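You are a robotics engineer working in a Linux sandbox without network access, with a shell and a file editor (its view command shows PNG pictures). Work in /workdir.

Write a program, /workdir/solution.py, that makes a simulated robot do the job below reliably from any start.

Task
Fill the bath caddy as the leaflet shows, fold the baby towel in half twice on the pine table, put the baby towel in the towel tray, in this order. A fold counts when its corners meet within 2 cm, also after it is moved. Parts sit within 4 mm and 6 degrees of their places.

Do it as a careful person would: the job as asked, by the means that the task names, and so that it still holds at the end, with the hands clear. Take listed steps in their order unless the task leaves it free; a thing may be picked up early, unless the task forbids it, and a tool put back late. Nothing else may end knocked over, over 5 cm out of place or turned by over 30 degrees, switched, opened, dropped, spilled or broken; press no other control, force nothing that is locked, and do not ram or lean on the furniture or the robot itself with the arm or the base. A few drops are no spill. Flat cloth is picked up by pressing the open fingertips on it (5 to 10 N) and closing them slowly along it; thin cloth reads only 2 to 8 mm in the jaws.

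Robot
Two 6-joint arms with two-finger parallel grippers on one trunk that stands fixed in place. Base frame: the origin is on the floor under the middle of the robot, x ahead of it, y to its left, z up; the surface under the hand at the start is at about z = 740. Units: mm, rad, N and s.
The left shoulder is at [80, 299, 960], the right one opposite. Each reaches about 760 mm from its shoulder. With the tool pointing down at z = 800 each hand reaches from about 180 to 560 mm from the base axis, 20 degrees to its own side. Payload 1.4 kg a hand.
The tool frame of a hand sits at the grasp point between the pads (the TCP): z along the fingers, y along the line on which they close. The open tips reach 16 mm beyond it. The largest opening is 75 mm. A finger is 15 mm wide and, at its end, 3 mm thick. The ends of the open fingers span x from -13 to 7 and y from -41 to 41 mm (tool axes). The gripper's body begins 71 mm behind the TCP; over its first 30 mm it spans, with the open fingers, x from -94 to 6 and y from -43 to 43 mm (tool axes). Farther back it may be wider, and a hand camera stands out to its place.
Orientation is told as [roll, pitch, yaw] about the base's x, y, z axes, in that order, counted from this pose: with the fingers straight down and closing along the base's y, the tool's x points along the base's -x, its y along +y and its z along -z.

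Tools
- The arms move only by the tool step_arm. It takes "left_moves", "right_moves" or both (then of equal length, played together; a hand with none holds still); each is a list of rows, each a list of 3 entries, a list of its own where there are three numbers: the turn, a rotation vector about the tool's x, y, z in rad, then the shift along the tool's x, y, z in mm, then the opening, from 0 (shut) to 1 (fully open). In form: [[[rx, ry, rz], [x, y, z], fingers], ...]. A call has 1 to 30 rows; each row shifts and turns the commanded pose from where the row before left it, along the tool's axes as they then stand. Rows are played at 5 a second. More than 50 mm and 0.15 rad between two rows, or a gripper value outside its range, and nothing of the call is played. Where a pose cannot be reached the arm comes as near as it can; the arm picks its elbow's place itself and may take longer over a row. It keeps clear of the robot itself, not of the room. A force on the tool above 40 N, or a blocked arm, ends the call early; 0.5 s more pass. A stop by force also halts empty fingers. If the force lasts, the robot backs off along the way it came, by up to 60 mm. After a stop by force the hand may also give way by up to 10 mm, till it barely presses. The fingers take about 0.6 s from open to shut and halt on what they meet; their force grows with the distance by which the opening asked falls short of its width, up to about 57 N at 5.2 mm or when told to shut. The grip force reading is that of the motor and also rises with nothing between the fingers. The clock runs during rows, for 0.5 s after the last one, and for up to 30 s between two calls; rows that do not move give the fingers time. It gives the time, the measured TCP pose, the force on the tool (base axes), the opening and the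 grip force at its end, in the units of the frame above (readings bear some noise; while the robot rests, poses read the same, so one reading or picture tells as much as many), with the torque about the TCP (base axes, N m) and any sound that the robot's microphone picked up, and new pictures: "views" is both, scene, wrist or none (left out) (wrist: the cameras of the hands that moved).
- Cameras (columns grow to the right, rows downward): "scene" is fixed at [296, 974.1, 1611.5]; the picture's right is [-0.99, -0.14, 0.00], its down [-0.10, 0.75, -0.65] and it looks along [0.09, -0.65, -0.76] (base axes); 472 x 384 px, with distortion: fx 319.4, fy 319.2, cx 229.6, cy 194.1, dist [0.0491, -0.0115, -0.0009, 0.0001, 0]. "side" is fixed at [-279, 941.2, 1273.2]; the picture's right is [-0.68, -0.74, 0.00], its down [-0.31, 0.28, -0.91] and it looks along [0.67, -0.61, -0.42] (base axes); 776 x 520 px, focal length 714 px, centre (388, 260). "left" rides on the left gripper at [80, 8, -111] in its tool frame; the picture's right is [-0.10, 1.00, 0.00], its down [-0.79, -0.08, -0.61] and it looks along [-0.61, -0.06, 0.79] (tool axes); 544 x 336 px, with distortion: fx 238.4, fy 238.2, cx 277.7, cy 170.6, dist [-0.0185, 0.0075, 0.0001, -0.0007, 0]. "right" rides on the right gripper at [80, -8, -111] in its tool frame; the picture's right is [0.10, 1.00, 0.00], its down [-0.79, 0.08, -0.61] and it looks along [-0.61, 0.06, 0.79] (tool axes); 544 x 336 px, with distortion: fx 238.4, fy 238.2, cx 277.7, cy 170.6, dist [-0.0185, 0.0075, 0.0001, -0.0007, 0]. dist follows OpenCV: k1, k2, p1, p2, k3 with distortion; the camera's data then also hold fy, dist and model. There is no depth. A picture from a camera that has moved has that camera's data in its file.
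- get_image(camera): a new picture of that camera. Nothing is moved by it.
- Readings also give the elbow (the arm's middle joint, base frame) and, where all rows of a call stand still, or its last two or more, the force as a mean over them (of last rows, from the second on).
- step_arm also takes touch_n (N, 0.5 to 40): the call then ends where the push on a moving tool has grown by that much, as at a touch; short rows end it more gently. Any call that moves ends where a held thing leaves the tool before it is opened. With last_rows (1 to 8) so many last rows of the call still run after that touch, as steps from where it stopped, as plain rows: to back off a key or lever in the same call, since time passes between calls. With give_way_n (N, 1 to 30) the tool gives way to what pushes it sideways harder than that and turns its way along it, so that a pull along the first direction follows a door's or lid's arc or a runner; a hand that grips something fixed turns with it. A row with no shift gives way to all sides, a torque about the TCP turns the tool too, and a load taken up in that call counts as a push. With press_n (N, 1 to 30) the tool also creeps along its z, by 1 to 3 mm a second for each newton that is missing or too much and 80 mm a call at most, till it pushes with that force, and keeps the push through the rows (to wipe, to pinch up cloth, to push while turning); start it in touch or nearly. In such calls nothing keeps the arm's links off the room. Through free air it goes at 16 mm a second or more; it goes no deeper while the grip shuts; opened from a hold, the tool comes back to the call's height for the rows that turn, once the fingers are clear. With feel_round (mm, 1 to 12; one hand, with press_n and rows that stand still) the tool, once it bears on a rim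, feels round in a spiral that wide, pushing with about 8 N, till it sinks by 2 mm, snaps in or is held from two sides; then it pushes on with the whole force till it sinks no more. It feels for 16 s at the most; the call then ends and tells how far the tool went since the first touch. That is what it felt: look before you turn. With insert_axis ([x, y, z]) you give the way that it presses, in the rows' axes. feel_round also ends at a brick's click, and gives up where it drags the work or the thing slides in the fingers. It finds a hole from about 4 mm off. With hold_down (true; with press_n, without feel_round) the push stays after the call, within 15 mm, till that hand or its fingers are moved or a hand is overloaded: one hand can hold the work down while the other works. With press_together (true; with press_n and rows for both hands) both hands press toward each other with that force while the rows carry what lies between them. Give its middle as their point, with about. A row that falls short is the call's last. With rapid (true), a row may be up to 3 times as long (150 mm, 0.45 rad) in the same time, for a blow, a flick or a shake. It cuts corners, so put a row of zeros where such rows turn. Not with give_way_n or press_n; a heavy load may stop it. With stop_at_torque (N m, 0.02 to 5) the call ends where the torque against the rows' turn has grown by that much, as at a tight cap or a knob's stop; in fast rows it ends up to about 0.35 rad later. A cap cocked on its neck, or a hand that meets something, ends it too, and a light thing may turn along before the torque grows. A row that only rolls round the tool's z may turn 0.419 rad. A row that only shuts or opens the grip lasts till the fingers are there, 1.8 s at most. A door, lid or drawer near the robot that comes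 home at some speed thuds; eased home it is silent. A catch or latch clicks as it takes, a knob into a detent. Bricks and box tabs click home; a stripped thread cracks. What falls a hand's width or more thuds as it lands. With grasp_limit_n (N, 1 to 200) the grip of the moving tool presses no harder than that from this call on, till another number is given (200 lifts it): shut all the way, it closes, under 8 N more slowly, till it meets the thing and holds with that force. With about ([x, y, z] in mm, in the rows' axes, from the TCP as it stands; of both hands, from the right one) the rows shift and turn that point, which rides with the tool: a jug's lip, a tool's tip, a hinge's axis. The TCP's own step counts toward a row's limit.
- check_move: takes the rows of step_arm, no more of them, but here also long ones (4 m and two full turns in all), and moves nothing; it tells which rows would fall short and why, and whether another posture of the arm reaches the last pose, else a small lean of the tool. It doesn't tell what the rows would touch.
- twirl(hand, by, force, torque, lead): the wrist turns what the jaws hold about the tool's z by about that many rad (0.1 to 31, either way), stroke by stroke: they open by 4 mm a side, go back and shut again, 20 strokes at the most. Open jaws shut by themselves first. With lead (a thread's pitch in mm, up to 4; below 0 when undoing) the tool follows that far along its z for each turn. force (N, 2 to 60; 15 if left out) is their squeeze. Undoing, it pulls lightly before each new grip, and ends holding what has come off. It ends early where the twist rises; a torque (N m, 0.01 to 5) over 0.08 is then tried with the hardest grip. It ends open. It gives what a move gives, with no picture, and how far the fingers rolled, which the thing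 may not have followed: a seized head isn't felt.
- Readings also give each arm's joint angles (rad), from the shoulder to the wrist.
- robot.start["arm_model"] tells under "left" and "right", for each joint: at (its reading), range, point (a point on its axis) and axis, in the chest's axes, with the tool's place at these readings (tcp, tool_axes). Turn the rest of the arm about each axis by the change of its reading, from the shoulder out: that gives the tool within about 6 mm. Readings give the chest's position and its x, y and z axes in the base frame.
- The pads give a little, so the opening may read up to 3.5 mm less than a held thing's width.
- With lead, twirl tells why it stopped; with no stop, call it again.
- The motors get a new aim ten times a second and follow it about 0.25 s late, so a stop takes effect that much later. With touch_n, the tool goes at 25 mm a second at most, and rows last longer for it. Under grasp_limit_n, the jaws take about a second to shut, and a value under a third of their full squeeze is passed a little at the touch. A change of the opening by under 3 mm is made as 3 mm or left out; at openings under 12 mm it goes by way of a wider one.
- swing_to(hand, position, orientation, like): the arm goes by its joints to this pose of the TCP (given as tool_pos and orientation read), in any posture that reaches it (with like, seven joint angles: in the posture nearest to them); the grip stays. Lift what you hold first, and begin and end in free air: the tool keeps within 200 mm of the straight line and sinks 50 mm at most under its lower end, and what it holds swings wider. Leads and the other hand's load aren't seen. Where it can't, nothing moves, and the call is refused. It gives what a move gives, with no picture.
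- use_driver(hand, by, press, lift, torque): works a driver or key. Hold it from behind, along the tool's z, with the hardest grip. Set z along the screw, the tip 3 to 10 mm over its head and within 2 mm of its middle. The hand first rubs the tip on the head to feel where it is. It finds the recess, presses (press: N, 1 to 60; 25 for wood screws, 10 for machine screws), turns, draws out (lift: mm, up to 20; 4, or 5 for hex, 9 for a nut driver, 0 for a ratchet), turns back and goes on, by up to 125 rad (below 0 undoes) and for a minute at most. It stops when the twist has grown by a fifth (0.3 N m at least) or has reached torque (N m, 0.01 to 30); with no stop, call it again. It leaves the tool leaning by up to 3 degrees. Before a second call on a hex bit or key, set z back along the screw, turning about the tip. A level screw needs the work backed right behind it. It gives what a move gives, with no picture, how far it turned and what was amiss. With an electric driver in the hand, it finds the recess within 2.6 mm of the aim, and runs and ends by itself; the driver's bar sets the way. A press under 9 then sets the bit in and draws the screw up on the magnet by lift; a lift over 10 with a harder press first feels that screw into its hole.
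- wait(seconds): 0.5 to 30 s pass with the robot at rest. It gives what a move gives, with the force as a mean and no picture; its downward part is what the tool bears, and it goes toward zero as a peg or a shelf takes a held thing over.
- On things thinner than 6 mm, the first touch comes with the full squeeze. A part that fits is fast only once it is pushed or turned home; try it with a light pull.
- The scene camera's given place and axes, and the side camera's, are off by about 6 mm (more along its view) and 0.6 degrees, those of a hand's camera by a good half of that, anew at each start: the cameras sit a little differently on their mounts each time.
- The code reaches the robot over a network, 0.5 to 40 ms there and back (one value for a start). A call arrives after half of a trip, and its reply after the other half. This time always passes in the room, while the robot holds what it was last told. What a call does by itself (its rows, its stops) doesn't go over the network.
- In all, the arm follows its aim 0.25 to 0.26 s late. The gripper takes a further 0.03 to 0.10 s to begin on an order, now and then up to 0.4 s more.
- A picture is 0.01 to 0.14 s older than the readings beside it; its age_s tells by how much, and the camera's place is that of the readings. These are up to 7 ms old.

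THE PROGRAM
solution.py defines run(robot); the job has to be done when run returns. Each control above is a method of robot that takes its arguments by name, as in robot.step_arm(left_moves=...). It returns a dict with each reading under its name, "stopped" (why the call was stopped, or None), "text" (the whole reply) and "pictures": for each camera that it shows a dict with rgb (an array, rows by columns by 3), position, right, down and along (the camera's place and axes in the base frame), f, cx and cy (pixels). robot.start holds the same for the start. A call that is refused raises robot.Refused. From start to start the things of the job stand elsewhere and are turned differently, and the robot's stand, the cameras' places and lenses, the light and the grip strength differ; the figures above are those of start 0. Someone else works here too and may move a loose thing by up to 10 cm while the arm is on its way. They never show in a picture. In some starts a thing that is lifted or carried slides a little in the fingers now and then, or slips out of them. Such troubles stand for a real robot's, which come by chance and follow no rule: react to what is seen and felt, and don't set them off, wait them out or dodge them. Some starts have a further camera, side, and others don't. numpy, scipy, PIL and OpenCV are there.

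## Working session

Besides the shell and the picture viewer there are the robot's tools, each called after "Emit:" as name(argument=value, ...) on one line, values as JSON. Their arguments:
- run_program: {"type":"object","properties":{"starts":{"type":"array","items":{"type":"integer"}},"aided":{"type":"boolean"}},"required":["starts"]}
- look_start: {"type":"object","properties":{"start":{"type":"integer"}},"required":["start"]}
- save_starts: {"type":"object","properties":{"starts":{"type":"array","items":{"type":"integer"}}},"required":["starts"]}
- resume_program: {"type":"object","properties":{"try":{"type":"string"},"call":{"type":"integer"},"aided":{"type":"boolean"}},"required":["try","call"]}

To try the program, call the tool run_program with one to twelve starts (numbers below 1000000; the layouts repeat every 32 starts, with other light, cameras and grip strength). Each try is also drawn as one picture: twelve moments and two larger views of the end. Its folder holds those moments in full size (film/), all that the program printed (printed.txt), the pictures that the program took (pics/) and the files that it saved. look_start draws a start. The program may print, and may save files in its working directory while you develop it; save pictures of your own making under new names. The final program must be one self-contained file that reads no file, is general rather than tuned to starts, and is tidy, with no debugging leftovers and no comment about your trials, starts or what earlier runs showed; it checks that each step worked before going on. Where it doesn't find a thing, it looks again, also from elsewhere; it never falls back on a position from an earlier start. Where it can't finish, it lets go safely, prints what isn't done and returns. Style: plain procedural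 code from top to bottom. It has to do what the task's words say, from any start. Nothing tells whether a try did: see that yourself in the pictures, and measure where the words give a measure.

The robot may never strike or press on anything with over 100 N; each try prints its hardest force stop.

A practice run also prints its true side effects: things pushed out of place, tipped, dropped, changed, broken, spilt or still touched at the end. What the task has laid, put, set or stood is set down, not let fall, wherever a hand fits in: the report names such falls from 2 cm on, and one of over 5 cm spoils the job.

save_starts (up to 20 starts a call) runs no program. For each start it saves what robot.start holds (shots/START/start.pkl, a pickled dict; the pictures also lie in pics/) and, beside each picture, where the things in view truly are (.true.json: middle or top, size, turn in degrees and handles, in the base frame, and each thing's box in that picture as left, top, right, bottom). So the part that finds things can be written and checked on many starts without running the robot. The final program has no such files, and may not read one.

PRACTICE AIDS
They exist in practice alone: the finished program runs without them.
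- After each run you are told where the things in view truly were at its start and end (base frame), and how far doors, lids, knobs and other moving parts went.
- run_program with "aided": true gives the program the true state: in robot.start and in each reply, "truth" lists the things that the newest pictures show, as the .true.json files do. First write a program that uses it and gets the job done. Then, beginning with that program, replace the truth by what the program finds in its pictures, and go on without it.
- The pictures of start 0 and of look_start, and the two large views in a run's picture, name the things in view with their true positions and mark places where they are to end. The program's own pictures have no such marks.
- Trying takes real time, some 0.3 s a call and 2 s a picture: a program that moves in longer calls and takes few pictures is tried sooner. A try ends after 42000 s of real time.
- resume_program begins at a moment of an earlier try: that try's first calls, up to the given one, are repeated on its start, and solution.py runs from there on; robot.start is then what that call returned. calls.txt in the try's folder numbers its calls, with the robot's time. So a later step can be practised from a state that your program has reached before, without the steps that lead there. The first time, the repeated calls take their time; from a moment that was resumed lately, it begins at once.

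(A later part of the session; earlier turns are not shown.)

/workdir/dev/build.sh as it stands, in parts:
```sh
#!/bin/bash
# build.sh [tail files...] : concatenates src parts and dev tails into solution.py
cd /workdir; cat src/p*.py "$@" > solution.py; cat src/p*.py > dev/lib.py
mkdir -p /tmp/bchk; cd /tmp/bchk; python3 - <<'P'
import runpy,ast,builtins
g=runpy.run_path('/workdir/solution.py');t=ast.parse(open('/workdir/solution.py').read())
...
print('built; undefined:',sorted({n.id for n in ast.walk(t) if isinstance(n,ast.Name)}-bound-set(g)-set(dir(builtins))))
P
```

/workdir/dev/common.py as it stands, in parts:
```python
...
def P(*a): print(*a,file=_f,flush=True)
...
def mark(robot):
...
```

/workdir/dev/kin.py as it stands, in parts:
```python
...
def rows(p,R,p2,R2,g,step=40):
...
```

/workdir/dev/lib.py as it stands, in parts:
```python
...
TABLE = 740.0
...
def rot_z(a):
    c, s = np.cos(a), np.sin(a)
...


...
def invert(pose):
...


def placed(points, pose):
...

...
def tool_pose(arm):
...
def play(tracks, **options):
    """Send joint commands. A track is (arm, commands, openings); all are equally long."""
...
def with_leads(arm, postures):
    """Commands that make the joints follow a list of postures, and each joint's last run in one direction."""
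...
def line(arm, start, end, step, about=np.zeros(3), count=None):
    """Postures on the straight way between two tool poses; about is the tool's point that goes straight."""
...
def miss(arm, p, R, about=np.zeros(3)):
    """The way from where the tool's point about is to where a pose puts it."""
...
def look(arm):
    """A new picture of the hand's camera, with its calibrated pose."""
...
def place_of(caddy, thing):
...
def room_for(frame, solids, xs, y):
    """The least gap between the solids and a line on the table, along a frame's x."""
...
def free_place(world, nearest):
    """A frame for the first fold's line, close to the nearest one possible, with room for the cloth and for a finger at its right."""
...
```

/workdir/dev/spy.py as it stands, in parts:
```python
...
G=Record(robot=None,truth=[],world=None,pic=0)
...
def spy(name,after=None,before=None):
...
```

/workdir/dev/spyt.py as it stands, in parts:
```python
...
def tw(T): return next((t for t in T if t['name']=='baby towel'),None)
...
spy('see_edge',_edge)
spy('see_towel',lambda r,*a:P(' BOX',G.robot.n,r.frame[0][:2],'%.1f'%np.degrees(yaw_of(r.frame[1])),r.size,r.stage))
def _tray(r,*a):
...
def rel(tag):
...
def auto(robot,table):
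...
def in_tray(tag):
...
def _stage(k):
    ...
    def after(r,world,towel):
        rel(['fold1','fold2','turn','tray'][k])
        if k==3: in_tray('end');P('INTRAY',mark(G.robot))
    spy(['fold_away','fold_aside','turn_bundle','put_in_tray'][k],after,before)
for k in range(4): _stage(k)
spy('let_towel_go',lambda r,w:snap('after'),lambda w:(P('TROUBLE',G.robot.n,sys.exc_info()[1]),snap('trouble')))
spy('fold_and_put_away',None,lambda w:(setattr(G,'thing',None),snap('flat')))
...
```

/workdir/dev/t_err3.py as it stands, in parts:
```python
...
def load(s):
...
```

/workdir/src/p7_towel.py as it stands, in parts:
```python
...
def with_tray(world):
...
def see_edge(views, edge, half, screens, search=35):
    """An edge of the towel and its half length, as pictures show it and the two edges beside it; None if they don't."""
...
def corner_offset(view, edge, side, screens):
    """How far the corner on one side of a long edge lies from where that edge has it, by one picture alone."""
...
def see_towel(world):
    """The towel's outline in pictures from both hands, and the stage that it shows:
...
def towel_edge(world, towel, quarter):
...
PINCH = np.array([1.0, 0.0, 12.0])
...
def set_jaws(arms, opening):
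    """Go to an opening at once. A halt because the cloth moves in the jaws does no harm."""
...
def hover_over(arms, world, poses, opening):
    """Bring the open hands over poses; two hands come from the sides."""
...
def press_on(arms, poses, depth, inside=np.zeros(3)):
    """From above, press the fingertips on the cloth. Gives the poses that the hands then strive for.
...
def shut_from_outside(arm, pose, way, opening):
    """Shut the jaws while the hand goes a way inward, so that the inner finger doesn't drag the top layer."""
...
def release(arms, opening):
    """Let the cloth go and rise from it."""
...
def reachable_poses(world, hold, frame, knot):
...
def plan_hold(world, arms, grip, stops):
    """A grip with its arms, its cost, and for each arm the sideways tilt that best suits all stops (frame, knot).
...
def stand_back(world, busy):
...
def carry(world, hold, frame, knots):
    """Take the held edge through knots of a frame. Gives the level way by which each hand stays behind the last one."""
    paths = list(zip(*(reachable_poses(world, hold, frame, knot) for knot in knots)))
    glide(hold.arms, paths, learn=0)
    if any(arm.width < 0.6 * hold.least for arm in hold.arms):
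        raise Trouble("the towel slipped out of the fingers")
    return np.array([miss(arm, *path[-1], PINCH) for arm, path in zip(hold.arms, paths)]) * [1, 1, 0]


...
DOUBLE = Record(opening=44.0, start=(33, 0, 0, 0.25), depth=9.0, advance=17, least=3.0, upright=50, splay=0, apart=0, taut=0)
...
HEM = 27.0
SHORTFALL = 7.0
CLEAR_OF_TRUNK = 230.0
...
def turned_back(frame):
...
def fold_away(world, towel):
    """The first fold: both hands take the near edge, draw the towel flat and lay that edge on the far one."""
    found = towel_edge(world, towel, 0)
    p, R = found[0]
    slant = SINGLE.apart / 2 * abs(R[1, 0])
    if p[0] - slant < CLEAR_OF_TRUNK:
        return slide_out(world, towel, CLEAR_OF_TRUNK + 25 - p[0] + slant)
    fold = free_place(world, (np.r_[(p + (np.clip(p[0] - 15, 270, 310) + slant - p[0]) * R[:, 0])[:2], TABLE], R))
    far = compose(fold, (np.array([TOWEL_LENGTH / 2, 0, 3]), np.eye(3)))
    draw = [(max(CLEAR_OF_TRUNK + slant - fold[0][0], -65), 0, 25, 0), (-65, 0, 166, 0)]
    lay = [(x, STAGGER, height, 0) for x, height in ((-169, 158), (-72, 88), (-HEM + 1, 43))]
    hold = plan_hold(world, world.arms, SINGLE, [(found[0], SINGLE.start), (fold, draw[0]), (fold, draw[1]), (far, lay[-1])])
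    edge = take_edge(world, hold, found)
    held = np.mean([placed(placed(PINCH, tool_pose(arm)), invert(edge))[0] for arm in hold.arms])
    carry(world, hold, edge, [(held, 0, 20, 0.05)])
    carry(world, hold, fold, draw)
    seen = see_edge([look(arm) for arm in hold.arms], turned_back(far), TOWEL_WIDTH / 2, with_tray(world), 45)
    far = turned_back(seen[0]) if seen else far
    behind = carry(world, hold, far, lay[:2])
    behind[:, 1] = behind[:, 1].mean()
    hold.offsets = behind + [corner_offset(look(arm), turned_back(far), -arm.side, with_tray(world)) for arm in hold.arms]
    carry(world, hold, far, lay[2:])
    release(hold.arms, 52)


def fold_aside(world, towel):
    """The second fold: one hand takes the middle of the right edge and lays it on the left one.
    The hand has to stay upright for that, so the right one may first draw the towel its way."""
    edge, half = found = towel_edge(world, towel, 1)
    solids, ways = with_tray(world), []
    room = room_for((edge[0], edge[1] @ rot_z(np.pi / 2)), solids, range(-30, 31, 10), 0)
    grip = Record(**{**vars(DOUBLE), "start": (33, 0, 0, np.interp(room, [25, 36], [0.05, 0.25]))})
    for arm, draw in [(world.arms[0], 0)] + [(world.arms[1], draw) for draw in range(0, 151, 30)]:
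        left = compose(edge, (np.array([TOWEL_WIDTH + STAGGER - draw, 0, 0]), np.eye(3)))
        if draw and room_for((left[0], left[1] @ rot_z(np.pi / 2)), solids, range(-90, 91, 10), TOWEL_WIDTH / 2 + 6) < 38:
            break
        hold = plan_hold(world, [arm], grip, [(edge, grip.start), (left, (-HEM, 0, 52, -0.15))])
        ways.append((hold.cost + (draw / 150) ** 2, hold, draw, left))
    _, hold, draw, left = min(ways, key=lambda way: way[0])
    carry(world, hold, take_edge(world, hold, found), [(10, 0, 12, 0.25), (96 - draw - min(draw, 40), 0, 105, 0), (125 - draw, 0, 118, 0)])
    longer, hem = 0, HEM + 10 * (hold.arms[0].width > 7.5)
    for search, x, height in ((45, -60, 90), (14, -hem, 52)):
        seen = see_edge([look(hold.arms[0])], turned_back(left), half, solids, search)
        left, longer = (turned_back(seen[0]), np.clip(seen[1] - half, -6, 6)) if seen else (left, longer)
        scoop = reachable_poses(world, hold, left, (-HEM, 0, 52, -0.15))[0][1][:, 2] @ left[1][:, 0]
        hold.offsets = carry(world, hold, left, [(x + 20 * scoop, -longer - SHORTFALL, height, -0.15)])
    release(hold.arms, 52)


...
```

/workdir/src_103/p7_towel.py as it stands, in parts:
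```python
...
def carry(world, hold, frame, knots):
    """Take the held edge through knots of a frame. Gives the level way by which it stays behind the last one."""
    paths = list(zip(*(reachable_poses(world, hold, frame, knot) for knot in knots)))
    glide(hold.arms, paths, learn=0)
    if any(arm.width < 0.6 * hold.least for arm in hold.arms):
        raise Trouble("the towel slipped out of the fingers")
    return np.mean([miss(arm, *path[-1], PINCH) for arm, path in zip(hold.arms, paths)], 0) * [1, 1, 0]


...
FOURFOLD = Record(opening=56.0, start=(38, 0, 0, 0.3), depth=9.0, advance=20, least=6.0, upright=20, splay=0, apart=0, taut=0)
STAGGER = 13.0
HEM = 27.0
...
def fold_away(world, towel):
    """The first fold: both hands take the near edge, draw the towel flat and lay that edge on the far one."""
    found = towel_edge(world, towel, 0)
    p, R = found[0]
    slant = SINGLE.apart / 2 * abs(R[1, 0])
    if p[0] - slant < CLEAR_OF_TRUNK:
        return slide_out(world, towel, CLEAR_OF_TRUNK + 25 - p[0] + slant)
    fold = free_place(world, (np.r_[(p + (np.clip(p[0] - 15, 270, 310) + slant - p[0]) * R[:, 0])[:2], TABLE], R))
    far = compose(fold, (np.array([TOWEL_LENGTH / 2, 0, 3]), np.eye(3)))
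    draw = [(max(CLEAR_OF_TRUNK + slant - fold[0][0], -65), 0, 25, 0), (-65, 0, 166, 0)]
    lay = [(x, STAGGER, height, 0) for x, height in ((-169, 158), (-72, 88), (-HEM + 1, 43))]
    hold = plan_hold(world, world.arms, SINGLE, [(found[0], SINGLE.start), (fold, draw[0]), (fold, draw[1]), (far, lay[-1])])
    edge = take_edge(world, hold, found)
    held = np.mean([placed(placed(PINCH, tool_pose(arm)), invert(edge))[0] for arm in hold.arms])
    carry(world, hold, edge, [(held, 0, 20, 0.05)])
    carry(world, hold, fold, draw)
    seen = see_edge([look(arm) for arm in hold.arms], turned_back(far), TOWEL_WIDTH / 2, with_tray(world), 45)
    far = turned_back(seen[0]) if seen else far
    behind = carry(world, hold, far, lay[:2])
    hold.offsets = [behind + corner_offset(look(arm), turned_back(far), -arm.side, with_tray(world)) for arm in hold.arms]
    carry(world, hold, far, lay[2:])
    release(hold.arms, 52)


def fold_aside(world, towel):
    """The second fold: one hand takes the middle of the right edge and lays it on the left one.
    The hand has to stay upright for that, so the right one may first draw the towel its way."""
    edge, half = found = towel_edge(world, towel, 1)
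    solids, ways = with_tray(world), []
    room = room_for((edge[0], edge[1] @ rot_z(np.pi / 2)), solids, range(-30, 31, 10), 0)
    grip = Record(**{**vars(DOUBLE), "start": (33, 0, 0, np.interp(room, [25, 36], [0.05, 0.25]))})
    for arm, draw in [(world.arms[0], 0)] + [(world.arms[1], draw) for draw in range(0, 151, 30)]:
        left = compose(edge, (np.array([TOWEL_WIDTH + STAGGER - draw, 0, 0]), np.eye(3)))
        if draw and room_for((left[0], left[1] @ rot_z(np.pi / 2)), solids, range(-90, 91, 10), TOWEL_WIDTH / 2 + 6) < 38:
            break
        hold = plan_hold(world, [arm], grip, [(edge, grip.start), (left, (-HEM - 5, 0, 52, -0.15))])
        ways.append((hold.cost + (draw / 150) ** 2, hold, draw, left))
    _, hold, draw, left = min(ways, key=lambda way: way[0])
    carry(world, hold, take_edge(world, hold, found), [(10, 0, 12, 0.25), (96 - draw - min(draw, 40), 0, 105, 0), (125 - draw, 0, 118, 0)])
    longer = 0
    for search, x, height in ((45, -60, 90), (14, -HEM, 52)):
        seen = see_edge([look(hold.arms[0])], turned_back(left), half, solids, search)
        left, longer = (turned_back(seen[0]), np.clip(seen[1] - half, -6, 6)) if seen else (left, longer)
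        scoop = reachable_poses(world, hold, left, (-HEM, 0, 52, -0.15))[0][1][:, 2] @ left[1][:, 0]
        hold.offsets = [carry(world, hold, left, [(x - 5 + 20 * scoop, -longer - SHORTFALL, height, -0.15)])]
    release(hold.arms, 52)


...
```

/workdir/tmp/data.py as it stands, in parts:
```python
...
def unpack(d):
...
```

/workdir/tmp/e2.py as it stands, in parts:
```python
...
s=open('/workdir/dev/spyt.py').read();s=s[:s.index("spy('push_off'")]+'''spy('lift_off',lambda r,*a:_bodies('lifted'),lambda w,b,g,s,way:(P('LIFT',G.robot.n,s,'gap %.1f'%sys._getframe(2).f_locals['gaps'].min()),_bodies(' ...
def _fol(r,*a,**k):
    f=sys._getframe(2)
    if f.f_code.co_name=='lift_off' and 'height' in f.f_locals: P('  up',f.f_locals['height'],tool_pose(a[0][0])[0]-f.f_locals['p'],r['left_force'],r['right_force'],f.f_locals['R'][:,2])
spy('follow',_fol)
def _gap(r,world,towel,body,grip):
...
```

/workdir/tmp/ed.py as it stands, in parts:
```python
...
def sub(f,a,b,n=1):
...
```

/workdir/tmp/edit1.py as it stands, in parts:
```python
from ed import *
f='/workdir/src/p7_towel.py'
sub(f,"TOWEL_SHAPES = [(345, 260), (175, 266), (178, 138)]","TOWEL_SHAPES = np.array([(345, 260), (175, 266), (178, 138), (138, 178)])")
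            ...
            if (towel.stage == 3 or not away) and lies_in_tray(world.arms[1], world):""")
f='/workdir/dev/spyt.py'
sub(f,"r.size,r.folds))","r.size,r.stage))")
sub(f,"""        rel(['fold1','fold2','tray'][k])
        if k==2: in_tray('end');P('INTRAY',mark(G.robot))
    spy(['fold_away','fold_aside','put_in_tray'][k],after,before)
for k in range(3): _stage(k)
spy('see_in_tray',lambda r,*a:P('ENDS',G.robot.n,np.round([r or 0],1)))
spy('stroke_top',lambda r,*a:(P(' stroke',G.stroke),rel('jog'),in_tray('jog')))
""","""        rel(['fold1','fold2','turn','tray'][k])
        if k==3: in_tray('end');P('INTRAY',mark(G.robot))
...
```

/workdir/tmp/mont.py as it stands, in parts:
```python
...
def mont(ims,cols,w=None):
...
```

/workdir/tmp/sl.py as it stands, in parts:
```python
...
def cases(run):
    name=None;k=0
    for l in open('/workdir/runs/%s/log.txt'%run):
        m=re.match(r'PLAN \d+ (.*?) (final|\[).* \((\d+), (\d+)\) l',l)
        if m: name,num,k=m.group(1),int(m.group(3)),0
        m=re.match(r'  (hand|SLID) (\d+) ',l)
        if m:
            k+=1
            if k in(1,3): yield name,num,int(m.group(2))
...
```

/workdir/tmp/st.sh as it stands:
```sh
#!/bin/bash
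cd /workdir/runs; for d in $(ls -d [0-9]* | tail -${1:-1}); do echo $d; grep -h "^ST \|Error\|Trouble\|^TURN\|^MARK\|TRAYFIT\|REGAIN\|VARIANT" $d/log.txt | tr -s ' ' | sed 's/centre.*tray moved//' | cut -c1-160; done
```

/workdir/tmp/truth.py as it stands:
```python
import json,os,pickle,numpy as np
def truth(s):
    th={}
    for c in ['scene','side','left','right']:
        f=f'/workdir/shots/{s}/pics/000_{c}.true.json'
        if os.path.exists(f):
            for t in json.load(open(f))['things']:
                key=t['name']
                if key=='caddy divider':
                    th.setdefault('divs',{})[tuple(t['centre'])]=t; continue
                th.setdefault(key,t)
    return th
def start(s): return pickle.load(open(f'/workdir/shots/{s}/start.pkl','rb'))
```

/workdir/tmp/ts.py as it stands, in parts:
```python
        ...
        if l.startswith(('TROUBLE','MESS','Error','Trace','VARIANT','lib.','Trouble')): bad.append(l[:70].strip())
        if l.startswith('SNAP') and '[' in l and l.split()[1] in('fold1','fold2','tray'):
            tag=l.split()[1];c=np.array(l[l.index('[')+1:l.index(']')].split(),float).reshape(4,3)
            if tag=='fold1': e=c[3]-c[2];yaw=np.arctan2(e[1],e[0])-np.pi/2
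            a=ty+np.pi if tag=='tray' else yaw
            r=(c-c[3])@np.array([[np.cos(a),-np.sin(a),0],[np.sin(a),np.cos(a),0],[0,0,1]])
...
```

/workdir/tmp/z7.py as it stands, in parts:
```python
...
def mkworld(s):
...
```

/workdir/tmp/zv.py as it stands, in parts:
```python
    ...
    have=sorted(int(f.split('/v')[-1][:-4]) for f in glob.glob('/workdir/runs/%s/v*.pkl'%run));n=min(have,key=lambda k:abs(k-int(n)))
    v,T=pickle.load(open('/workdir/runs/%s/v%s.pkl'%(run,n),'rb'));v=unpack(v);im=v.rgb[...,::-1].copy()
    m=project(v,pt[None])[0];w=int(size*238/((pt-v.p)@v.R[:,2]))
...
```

View /workdir/tmp/a.png

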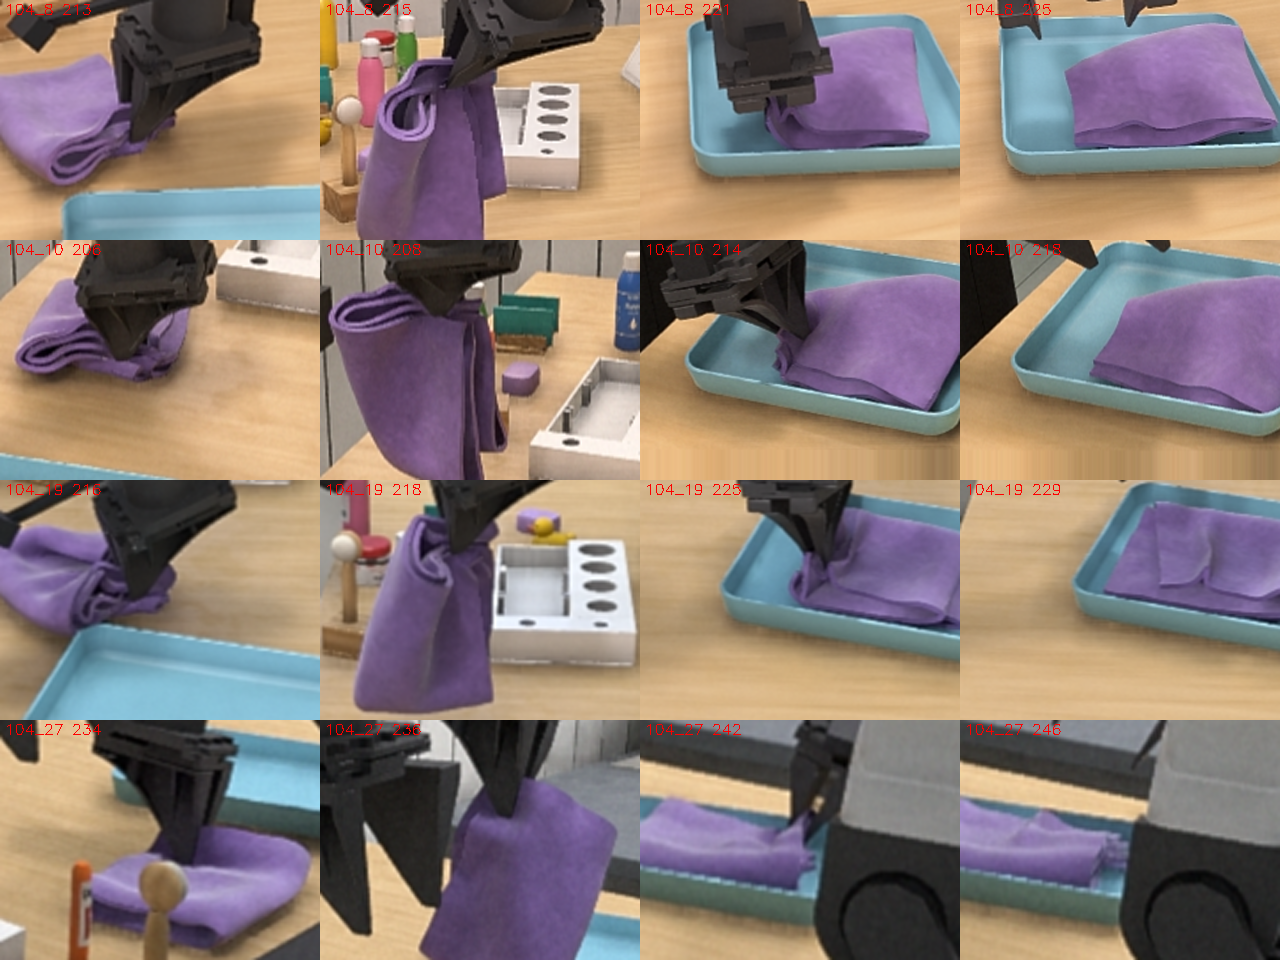

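```bash
cd /workdir && cp -r src src_104 && cd tmp && cat > edit2.py <<'E'
from ed import *
import shutil
f='/workdir/src/p7_towel.py';shutil.copy('/workdir/src_103/p7_towel.py',f)
sub(f,'''Gives the level way by which it stays behind the last one."""''','''Gives the level way by which each hand stays behind the last one."""''')
sub(f,"return np.mean([miss(arm, *path[-1], PINCH) for arm, path in zip(hold.arms, paths)], 0) * [1, 1, 0]","return np.array([miss(arm, *path[-1], PINCH) for arm, path in zip(hold.arms, paths)]) * [1, 1, 0]")
sub(f,"hold.offsets = [behind + corner_offset(look(arm), turned_back(far), -arm.side, with_tray(world)) for arm in hold.arms]",
"""behind[:, 1] = behind[:, 1].mean()
    hold.offsets = behind + [corner_offset(look(arm), turned_back(far), -arm.side, with_tray(world)) for arm in hold.arms]""")
sub(f,"hold.offsets = [carry(world, hold, left, [(x - 5 + 20 * scoop, -longer - SHORTFALL, height, -0.15)])]","hold.offsets = carry(world, hold, left, [(x + 20 * scoop, -longer - SHORTFALL, height, -0.15)])")
sub(f,"(left, (-HEM - 5, 0, 52, -0.15))","(left, (-HEM, 0, 52, -0.15))")
sub(f,"STAGGER = 13.0","STAGGER = 12.5")
sub(f,"SHORTFALL = 7.0","SHORTFALL = 3.0")
f='/workdir/dev/spyt.py'
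sub(f,"r.size,r.stage))","r.size,r.folds))")
sub(f,"""        rel(['fold1','fold2','turn','tray'][k])
        if k==3: in_tray('end');P('INTRAY',mark(G.robot))
    spy(['fold_away','fold_aside','turn_bundle','put_in_tray'][k],after,before)
for k in range(4): _stage(k)
""","""        rel(['fold1','fold2','tray'][k])
        if k==2: in_tray('end');P('INTRAY',mark(G.robot))
    spy(['fold_away','fold_aside','put_in_tray'][k],after,before)
for k in range(3): _stage(k)
spy('see_in_tray',lambda r,*a:P('ENDS',G.robot.n,np.round([r or 0],1)))
spy('stroke_top',lambda r,*a:(P(' stroke',G.stroke),rel('jog'),in_tray('jog')))
""")
f='/workdir/tmp/ts.py'
sub(f,"in('fold1','fold2','tray')","in('fold1','fold2','tray','jog')")
sub(f,"a=ty+np.pi if tag=='tray' else yaw","a=ty if tag in('tray','jog') else yaw\n            if tag=='jog': grip='j'")
sub(f,"""        if l.startswith('TRAYFIT'): rows[-1]+=' '+re.sub(r'\\s+',' ',re.sub(r'centre.*','',l[15:])).strip()\n""","")
E
python3 edit2.py; cd ..; cp dev/tail_x.py dev/tail_hem.py; grep -H "^STAGE [12]" runs/104_*/log.txt | sed 's/runs.104_start//;s/.log.txt:STAGE//' | tr '\n' ';'
cat > dev/tail_x.py <<'E'

def try_grip(world,found,arm,opening=44.,start=33,scoop=.25,advance=17,y=0,depth=9.):
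    grip=Record(**{**vars(DOUBLE),'opening':opening,'start':(start,y,0,scoop),'advance':advance,'depth':depth,'least':0.5})
    hold=plan_hold(world,[arm],grip,[(found[0],grip.start)])
    hover_over(hold.arms,world,reachable_poses(world,hold,found[0],hold.start),opening)
    found=see_edge([look(arm)],*found,with_tray(world),20);c0=placed(np.array(tw(G.truth)['own_corners'],float),invert(found[0]))
    poses=reachable_poses(world,hold,found[0],hold.start);pressed=press_on([arm],poses,depth)
    shut_from_outside(arm,pressed[0],advance*found[0][1][:,0],opening) if advance else set_jaws([arm],0)
    w=arm.width;look(arm)
    P('ST',G.robot.n,(opening,start,scoop,advance,y,depth),'w',w,'L3-L4',(c0[1]-c0[2])[:2].astype(int))
    way=line(arm,tool_pose(arm),poses[0],1,count=3);cm=with_leads(arm,way)[0]
    play([(arm,cm+cm[-1:],[opening/225,opening/112,opening/75,opening/75])]);release([arm],opening)
    return found
def run(robot):
    robot,L,Rt=auto(robot,TABLE_);world=robot.extra;G.tray0=world.tray[0]
    try:
        found=towel_edge(world,see_towel(world),1);stand_back(world,[Rt])
        for v in VARS: found=try_grip(world,found,Rt,**v)
    except Exception: P(traceback.format_exc()[-600:])
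import glob
TABLE_=[(f.split('/')[-2],int(l.split()[2])) for f in glob.glob('/workdir/runs/104_*/log.txt') for l in open(f) if l.startswith('STAGE 1')]
VARS=[dict(scoop=.4),dict(start=27,opening=38.,advance=14),dict(),dict(scoop=.55,start=28),dict(scoop=.4,start=27,opening=38.,advance=14),dict(advance=0),dict(y=10),dict(start=40,opening=52.,advance=21,scoop=.3),dict(depth=4.),dict(scoop=.1),dict(scoop=.4),dict()]
E
dev/build.sh dev/common.py dev/spy.py dev/spyt.py dev/tail_x.py
```

```text
0 1 123;0 2 163;10 1 123;10 2 163;14 1 126;14 2 166;17 1 124;17 2 164;19 1 133;19 2 173;2 1 125;2 2 165;20 1 128;20 2 168;23 1 124;23 2 164;27 1 151;27 2 191;31 1 122;31 2 162;8 1 130;8 2 170;9 1 125;9 2 165;built; undefined: ['RESUME']
```

Emit:
resume_program(try="104_start17", call=124, aided=true)

```text
start 17: the program ran to its end; ended at 406 s after 175 calls; force stops 0; side effects: none; picture: runs/105_start17/film.png
truly, at the start (base frame, mm): bath caddy middle [519.0, 284.0, 760.0], turned 97.0 degrees; bath foam bottle middle [575.0, 479.0, 802.0], turned -32.0 degrees; shampoo bottle middle [468.0, 512.0, 799.0], turned 53.0 degrees; body milk bottle middle [409.0, 594.0, 794.0], turned 105.0 degrees; massage oil bottle middle [341.0, 575.0, 789.0], turned 155.0 degrees; caddy divider middle [335.0, 464.0, 769.0], turned -91.0 degrees; caddy divider middle [334.0, 412.0, 769.0], turned -91.0 degrees; baby soap middle [256.0, 406.0, 752.0], turned -69.0 degrees; cream jar middle [243.0, 310.0, 763.0], turned -121.0 degrees; little duck middle [371.0, 298.0, 764.0], turned 44.0 degrees; baby hairbrush middle [268.0, 189.0, 805.0], turned -85.0 degrees; bath thermometer middle [330.0, 197.0, 797.0], turned -85.0 degrees; baby towel middle [410.0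, 0.0, 745.0], its own corners [[241.0, 128.0, 743.0], [243.0, -131.0, 743.0], [579.0, -106.0, 743.0], [579.0, 119.0, 743.0]], 97% lying open; pine table top [595.0, 150.0, 740.0], turned -90.0 degrees; towel tray top [455.0, -301.0, 744.0], turned -88.0 degrees; brush block middle [299.0, 194.0, 756.0], turned -85.0 degrees
truly, at the end (base frame, mm): bath caddy middle [519.0, 284.0, 760.0], turned 97.0 degrees; bath foam bottle middle [575.0, 479.0, 802.0], turned -32.0 degrees; shampoo bottle middle [468.0, 512.0, 799.0], turned 53.0 degrees; body milk bottle middle [409.0, 594.0, 794.0], turned 105.0 degrees; massage oil bottle middle [341.0, 575.0, 789.0], turned 155.0 degrees; caddy divider middle [335.0, 464.0, 769.0], turned -91.0 degrees; caddy divider middle [334.0, 412.0, 769.0], turned -91.0 degrees; baby soap middle [256.0, 406.0, 752.0], turned -69.0 degrees; cream jar middle [243.0, 310.0, 763.0], turned -121.0 degrees; little duck middle [371.0, 298.0, 764.0], turned 44.0 degrees; baby hairbrush middle [268.0, 189.0, 805.0], turned -85.0 degrees; bath thermometer middle [330.0, 197.0, 797.0], turned -85.0 degrees; baby towel middle [382.0, -18.0, 746.0], its own corners [[438.0, 115.0, 750.0], [481.0, -131.0, 748.0], [470.0, -132.0, 743.0], [444.0, 119.0, 743.0]], 51% lying open; pine table top [595.0, 150.0, 740.0], turned -90.0 degrees; towel tray top [455.0, -301.0, 744.0], turned -88.0 degrees; towel tray middle [455.0, -301.0, 754.0], turned -88.0 degrees
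```

Emit:
resume_program(try="104_start9", call=125, aided=true)

```text
start 9: the program ran to its end; ended at 415 s after 175 calls; force stops 0; side effects: none; picture: runs/106_start9/film.png
truly, at the start (base frame, mm): bath caddy middle [472.0, 343.0, 760.0], turned 91.0 degrees; bath foam bottle middle [541.0, 531.0, 802.0], turned 93.0 degrees; shampoo bottle middle [327.0, 718.0, 799.0], turned 21.0 degrees; body milk bottle middle [541.0, 587.0, 794.0], turned -12.0 degrees; massage oil bottle middle [227.0, 472.0, 789.0], turned -21.0 degrees; caddy divider middle [291.0, 609.0, 769.0], turned -74.0 degrees; caddy divider middle [305.0, 559.0, 769.0], turned -74.0 degrees; baby soap middle [277.0, 318.0, 752.0], turned 53.0 degrees; cream jar middle [317.0, 424.0, 763.0], turned 111.0 degrees; little duck middle [402.0, 662.0, 764.0], turned -44.0 degrees; baby hairbrush middle [291.0, 219.0, 805.0], turned -95.0 degrees; bath thermometer middle [353.0, 217.0, 797.0], turned -95.0 degrees; baby towel middle [441.0, 36.0, 745.0], its own corners [[271.0, 164.0, 743.0], [274.0, -95.0, 743.0], [610.0, -70.0, 743.0], [610.0, 156.0, 743.0]], 95% lying open; pine table top [595.0, 200.0, 740.0], turned -90.0 degrees; towel tray top [494.0, -277.0, 744.0], turned -69.0 degrees; brush block middle [323.0, 219.0, 756.0], turned -95.0 degrees
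truly, at the end (base frame, mm): bath caddy middle [472.0, 343.0, 760.0], turned 91.0 degrees; bath foam bottle middle [541.0, 531.0, 802.0], turned 93.0 degrees; shampoo bottle middle [327.0, 718.0, 799.0], turned 21.0 degrees; body milk bottle middle [541.0, 587.0, 794.0], turned -12.0 degrees; massage oil bottle middle [227.0, 472.0, 789.0], turned -21.0 degrees; caddy divider middle [291.0, 609.0, 769.0], turned -74.0 degrees; caddy divider middle [305.0, 559.0, 769.0], turned -74.0 degrees; baby soap middle [277.0, 318.0, 752.0], turned 53.0 degrees; cream jar middle [317.0, 424.0, 763.0], turned 111.0 degrees; little duck middle [402.0, 662.0, 764.0], turned -44.0 degrees; baby hairbrush middle [291.0, 219.0, 805.0], turned -95.0 degrees; bath thermometer middle [353.0, 217.0, 797.0], turned -95.0 degrees; baby towel middle [378.0, 24.0, 747.0], its own corners [[438.0, 154.0, 750.0], [479.0, -80.0, 749.0], [463.0, -82.0, 743.0], [440.0, 158.0, 743.0]], 49% lying open; pine table top [595.0, 200.0, 740.0], turned -90.0 degrees; towel tray top [494.0, -277.0, 744.0], turned -69.0 degrees; towel tray middle [494.0, -277.0, 754.0], turned -69.0 degrees
```

```bash
cd /workdir && tmp/st.sh 2
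```

```text
105_start17
ST 152 (44.0, 33, 0.4, 17, 0, 9.0) w 3.8 L3-L4 [ 7 -3]
ST 165 (38.0, 27, 0.25, 14, 0, 9.0) w 4.5 L3-L4 [ 8 -7]
ST 178 (44.0, 33, 0.25, 17, 0, 9.0) w 4.5 L3-L4 [ 5 -11]
ST 191 (44.0, 28, 0.55, 17, 0, 9.0) w 2.6 L3-L4 [ 4 -4]
ST 204 (38.0, 27, 0.4, 14, 0, 9.0) w 4.0 L3-L4 [ 3 -5]
ST 217 (44.0, 33, 0.25, 0, 0, 9.0) w 4.2 L3-L4 [ 3 -6]
ST 230 (44.0, 33, 0.25, 17, 10, 9.0) w 5.1 L3-L4 [ 1 -4]
ST 243 (52.0, 40, 0.3, 21, 0, 9.0) w 4.5 L3-L4 [ 1 -6]
ST 256 (44.0, 33, 0.25, 17, 0, 4.0) w 5.1 L3-L4 [ 0 -10]
ST 269 (44.0, 33, 0.1, 17, 0, 9.0) w 4.3 L3-L4 [ 0 -11]
ST 282 (44.0, 33, 0.4, 17, 0, 9.0) w 4.5 L3-L4 [ 0 -14]
ST 295 (44.0, 33, 0.25, 17, 0, 9.0) w 6.1 L3-L4 [ -1 -13]
106_start9
ST 153 (44.0, 33, 0.4, 17, 0, 9.0) w 4.9 L3-L4 [ 7 -2]
ST 166 (38.0, 27, 0.25, 14, 0, 9.0) w 4.2 L3-L4 [ 9 -9]
ST 179 (44.0, 33, 0.25, 17, 0, 9.0) w 4.4 L3-L4 [ 5 -11]
ST 192 (44.0, 28, 0.55, 17, 0, 9.0) w 2.7 L3-L4 [ 3 -4]
ST 205 (38.0, 27, 0.4, 14, 0, 9.0) w 3.2 L3-L4 [ 3 -6]
ST 218 (44.0, 33, 0.25, 0, 0, 9.0) w 4.2 L3-L4 [ 3 -7]
ST 231 (44.0, 33, 0.25, 17, 10, 9.0) w 4.4 L3-L4 [ 1 -9]
ST 244 (52.0, 40, 0.3, 21, 0, 9.0) w 6.3 L3-L4 [ 2 -7]
ST 257 (44.0, 33, 0.25, 17, 0, 4.0) w 4.9 L3-L4 [ 0 -8]
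ST 270 (44.0, 33, 0.1, 17, 0, 9.0) w 4.6 L3-L4 [ 0 -9]
ST 283 (44.0, 33, 0.4, 17, 0, 9.0) w 4.0 L3-L4 [ 0 -16]
ST 296 (44.0, 33, 0.25, 17, 0, 9.0) w 5.3 L3-L4 [ 0 -13]
```

```bash
cd /workdir/tmp && cat > gv.py <<'E'
# gv.py RUN ... : crops round the fingertips of the views at ST lines
from data import *
from mont import mont
ims=[]
for run in sys.argv[1:]:
    for l in open('/workdir/runs/%s/log.txt'%run):
        if l.startswith('ST ') and ' w ' in l:
            n=l.split()[1];v,T=pickle.load(open('/workdir/runs/%s/v%s.pkl'%(run,n),'rb'));v=unpack(v);im=v.rgb[...,::-1].copy()
            im=cv2.resize(im[95:215,198:358],(320,240),interpolation=cv2.INTER_CUBIC)[::-1,::-1].copy();cv2.putText(im,n+' w'+l.split(' w ')[1][:4],(5,15),0,.5,(0,0,255));ims.append(im)
cv2.imwrite('/workdir/tmp/a.png',mont(ims,4))
E
python3 gv.py 106_start9
```

```text
(no output)
```

View /workdir/tmp/a.png

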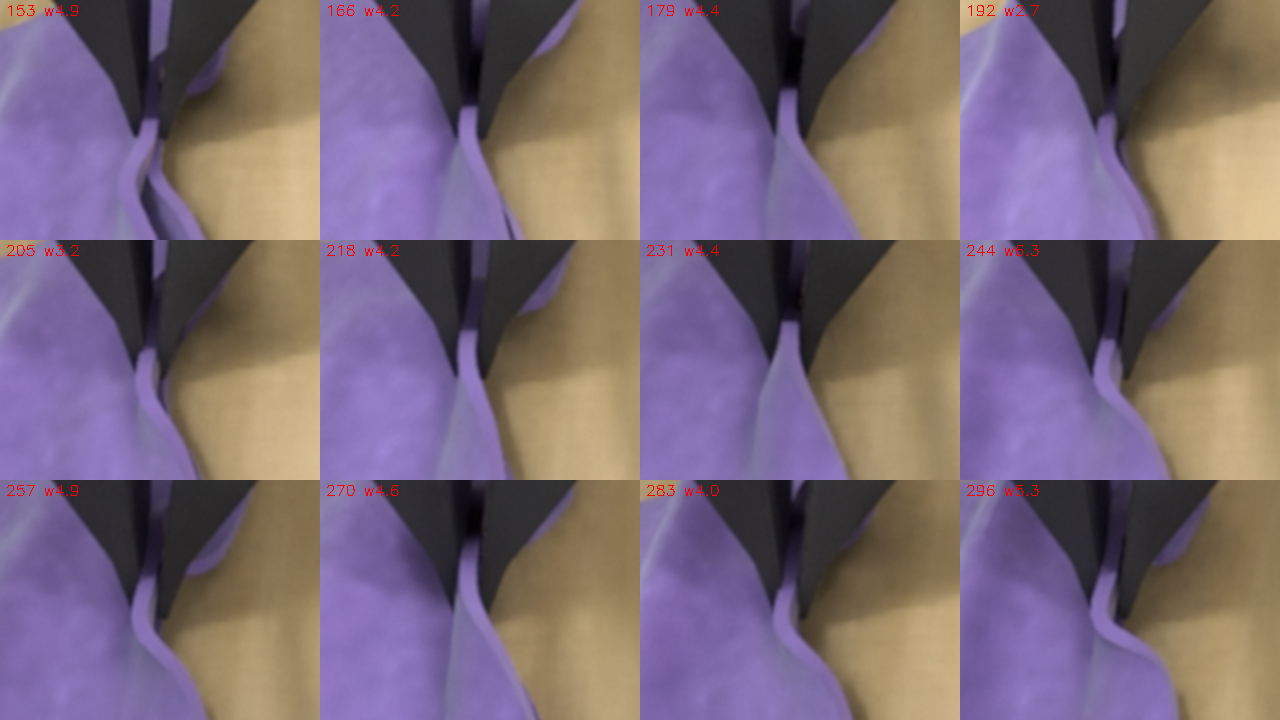

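```bash
cd /workdir/tmp && python3 sv.py 300 104_0:1:0,1,2,3,4 104_2:1:0,1,2,3,4 104_8:1:0,1,2,3,4 104_19:1:0,1,2,3,4 104_23:1:0,1,2,3,4
```

```text
(no output)
```

View /workdir/tmp/a.png

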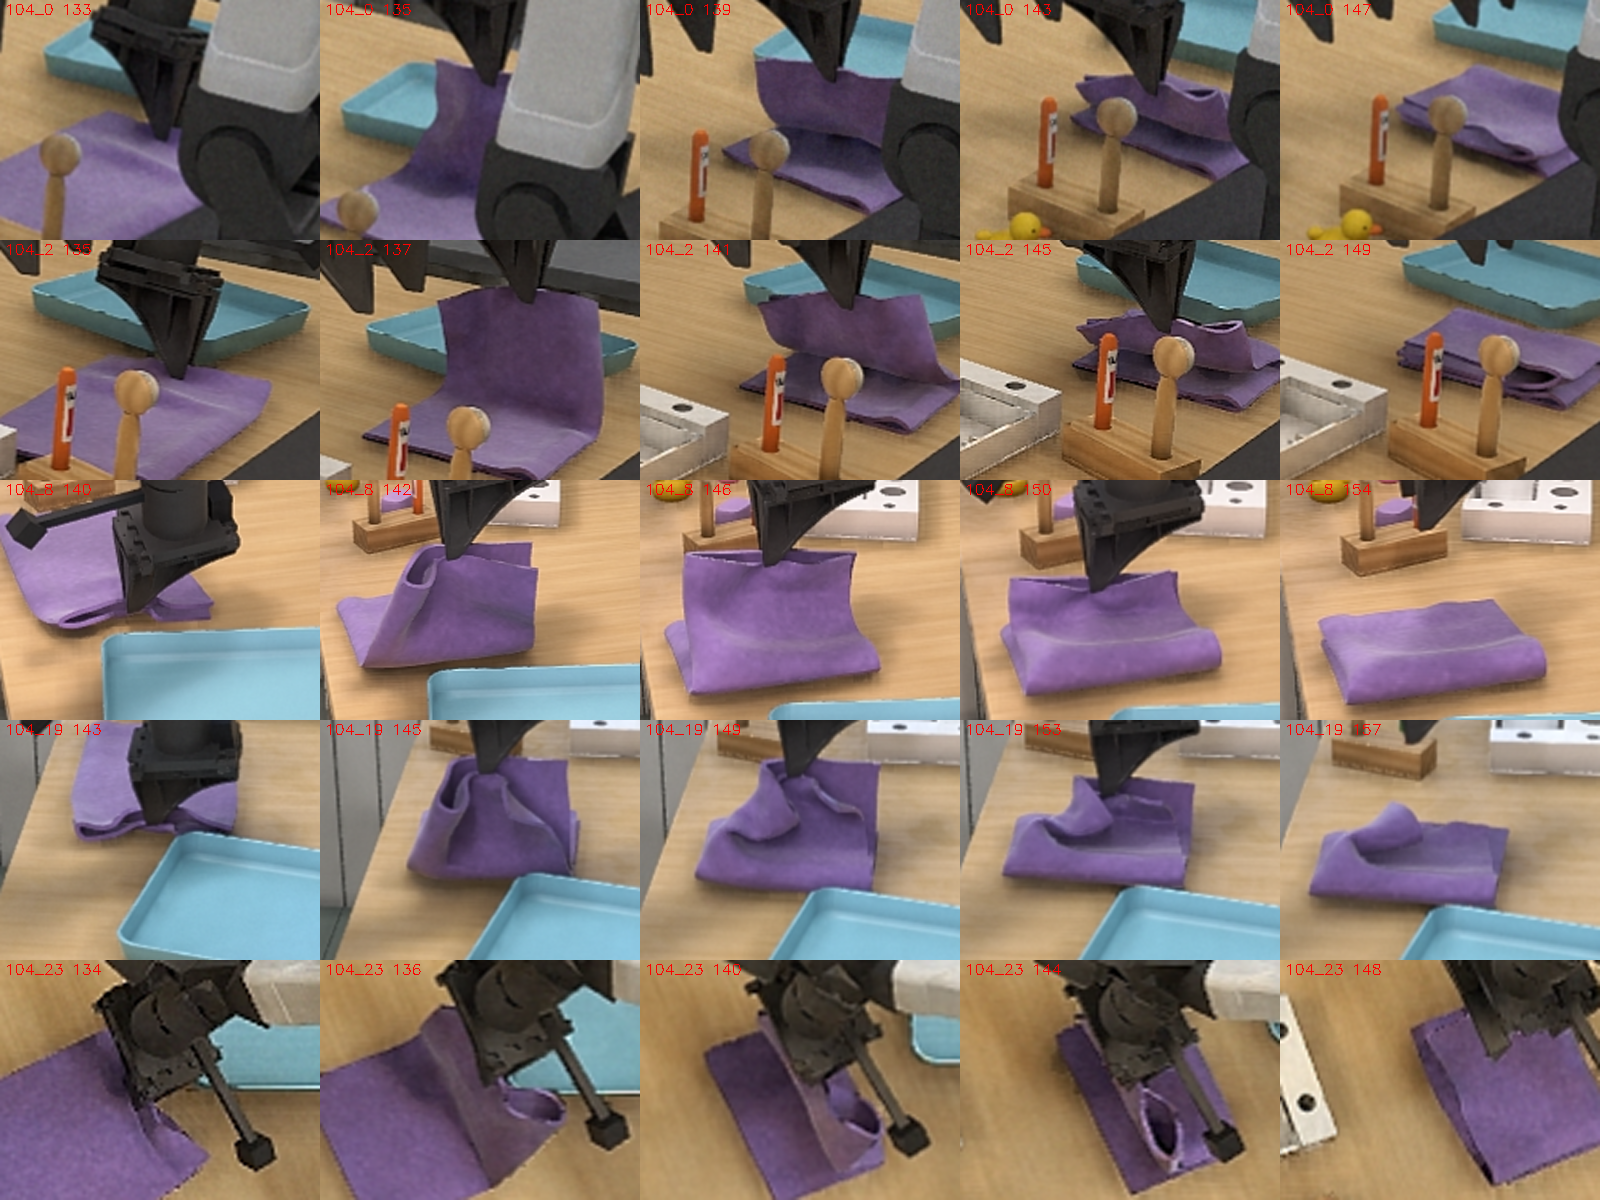

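```bash
cd /workdir; cd tmp && sed -n 1,22p w1.py; cat ../src/p1b_solids.py; grep -n "def bodies" -A12 ../src/*.py | cut -d- -f3-; grep -n "def finger_spheres" -A12 ../src/*.py | cut -d- -f3-
```

```text
from z7 import *
import time
R_=Record(side=-1,hand='right',shift=np.zeros(3),tilt=np.eye(3),offsets=np.zeros(6))
T2=lambda pose:(pose[1][:2,2]*100).astype(int)
for s in range(32):
    w,P=mkworld(s);T=truth(s)
    for t in w.things: t.pose=place_of(w.caddy,t)
    tr=T['towel tray'];w.stands['tray']=((np.array([*tr['top'][:2],740.]),rot_z(np.radians(tr['yaw']+90))),[TRAY_SOLID])
    c=np.array(T['baby towel']['own_corners']);d=c[0]-c[1];R=rot_z(np.arctan2(-d[0],d[1]));p=(c[0]+c[1])/2;t0=time.time();o=[];prev=None
    for a in(arm,R_):
        ps=edge_poses(a,beside(w,arm,prev),p+a.side*111*R[:,1],R[:,0],SINGLE);prev=ps[-1];o.append('push %.0f %s %s'%(np.linalg.norm((ps[-1][0]+ps[-1][1]@PINCH-ps[0][0]-ps[0][1]@PINCH)[:2]),T2(ps[0]),T2(ps[-1])))
    fold=np.clip(p[0],297,320)+111*abs(R[1,0])-p[0];F=(np.r_[(p+fold*R[:,0])[:2],740],R);lane=free_lane(w,F)
    for x,h in((-65,166),(0,158),(157,24)):
      prev=None
      for a in(arm,R_):
        r=cloth_pose(a,beside(w,arm,prev),placed(np.array([x,lane+11+a.side*111,h]),F),R[:,0],0,.15);prev=r.pose;o.append(str(T2(prev))+(' c%.0f'%r.cost if r.cost>4 else ''))
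    print(s,'%.0fs'%(time.time()-t0),'lane',lane,' | '.join(o),flush=True)


# -------------------------------------------------------------------- solids
# A solid is a rounded box: the x and y of its middle, its half length and width,
# its corner radius, its foot and its top.

def gather(bodies):
    """The solids of (pose, solids) pairs as arrays."""
    rows = [(p + R @ [x, y, (foot + top) / 2], R, (length, width, (top - foot) / 2), radius)
            for (p, R), solids in bodies for x, y, length, width, radius, foot, top in solids]
    return Record(**dict(zip(("middles", "axes", "halves", "radii"), map(np.array, zip(*rows)))))


def clearance(spheres, solids):
    """The least gap between any sphere and any solid."""
    over = np.abs((spheres[None, :, :3] - solids.middles[:, None]) @ solids.axes) - solids.halves[:, None]
    x, y, z = over[..., 0] + solids.radii[:, None], over[..., 1] + solids.radii[:, None], over[..., 2]
    side = np.hypot(x.clip(0), y.clip(0)) + np.minimum(np.maximum(x, y), 0) - solids.radii[:, None]
    return (np.hypot(side.clip(0), z.clip(0)) + np.minimum(np.maximum(side, z), 0) - spheres[:, 3]).min()


def screened(eye, points, solids):
    """Which points a solid hides from an eye."""
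    if solids is None:
        return np.zeros(len(points), bool)
    start, way = (eye - solids.middles)[:, None] @ solids.axes, (points - eye) @ solids.axes + 1e-9
    a, b = (-solids.halves[:, None] - start) / way, (solids.halves[:, None] - start) / way
    enter, leave = np.minimum(a, b).max(2), np.maximum(a, b).min(2)
    return ((enter < leave) & (enter < 1) & (enter > 0)).any(0)
../src/p5_plan.py:34:def bodies(world, but=()):
    """The pose and solids of all that is known to stand about."""
    found = [((np.zeros(3), np.eye(3)), ROBOT_SOLIDS), (world.caddy, CADDY_SOLIDS), *world.stands.values()]
    if world.leaflet is not None:
        found.append(((world.leaflet[0], world.leaflet[1] @ rot_y(np.arctan(LEAFLET_SLOPE))), [LEAFLET_SOLID]))
    return found + [(thing.pose, thing.solids) for thing in world.things
                    if thing.pose is not None and all(thing is not other for other in but)]


def obstacles(world, but=()):
    return gather(bodies(world, but))


../src/p5_plan.py:12:def finger_spheres(opening):
    """Spheres (x, y, z, radius) that fill the two fingers."""
    spheres = []
    for z in (14.5, 10, 5, 0, -6, -13, -21, -30, -40, -52):
        radius = np.interp(z, [-47, -27, -7, 3, 16], [23, 15, 9, 6, 3]) / 2
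        back = np.interp(z, [-48, -42, -33, -7, 16], [-93, -63, -45, -23, -5])
        spheres += [[x, side * (opening / 2 + radius), z, radius] for side in (1, -1)
                    for x in np.linspace(back + radius, 7 - radius, int((7 - back) / max(2 * radius, 7)) + 2)]
    return np.array(spheres)


def hand_spheres(opening):
    return np.vstack([finger_spheres(opening), PALM])
```

```bash
cd /workdir/tmp && cat > w3.py <<'E'
from z7 import *
o=[]
for s in range(32):
    w,P=mkworld(s);T=truth(s)
    for t in w.things: t.pose=place_of(w.caddy,t)
    tr=T['towel tray'];w.tray=(np.array([*tr['top'][:2],740.]),rot_z(np.radians(tr['yaw']+90)))
    c=np.array(T['baby towel']['own_corners']);d=c[0]-c[1];R=rot_z(np.arctan2(-d[0],d[1]));p=(c[0]+c[1])/2;slant=118*abs(R[1,0]);p[0]=max(p[0],255+slant)
    F=free_place(w,(np.r_[(p + (np.clip(p[0] - 15, 270, 310) + slant - p[0]) * R[:, 0])[:2], TABLE], R));S=with_tray(w)
    o.append('%d:x%d y%d L%d R%d G%d tx%d'%(s,F[0][0],F[0][1],room_for(F,S,range(-20,180,10),142),room_for(F,S,range(-20,180,10),-130),room_for(F,S,range(65,110,10),-130),w.tray[0][0]))
print('; '.join(o))
E
python3 w3.py
```

```text
0:x271 y27 L15 R50 G64 tx487; 1:x276 y32 L14 R53 G54 tx474; 2:x271 y26 L14 R27 G32 tx483; 3:x279 y-54 L20 R66 G94 tx447; 4:x273 y31 L14 R71 G108 tx491; 5:x277 y35 L14 R71 G82 tx469; 6:x271 y33 L13 R62 G62 tx469; 7:x276 y104 L32 R53 G53 tx418; 8:x314 y95 L14 R36 G36 tx477; 9:x271 y34 L15 R85 G118 tx494; 10:x276 y118 L22 R27 G35 tx416; 11:x270 y8 L24 R77 G114 tx526; 12:x270 y98 L29 R23 G41 tx343; 13:x271 y38 L14 R32 G58 tx503; 14:x280 y46 L15 R25 G33 tx365; 15:x300 y60 L12 R25 G32 tx398; 16:x309 y28 L10 R18 G25 tx419; 17:x270 y-1 L24 R77 G79 tx455; 18:x274 y140 L9 R12 G25 tx381; 19:x312 y50 L16 R18 G46 tx543; 20:x293 y-81 L29 R101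 G132 tx532; 21:x276 y6 L16 R34 G37 tx383; 22:x271 y77 L14 R39 G62 tx518; 23:x277 y22 L9 R25 G25 tx462; 24:x270 y57 L17 R83 G98 tx394; 25:x300 y37 L10 R16 G24 tx354; 26:x277 y83 L13 R62 G77 tx490; 27:x275 y46 L16 R78 G89 tx480; 28:x294 y-12 L50 R71 G71 tx457; 29:x274 y-2 L24 R17 G52 tx485; 30:x313 y-25 L14 R76 G78 tx545; 31:x297 y110 L15 R114 G147 tx560
```

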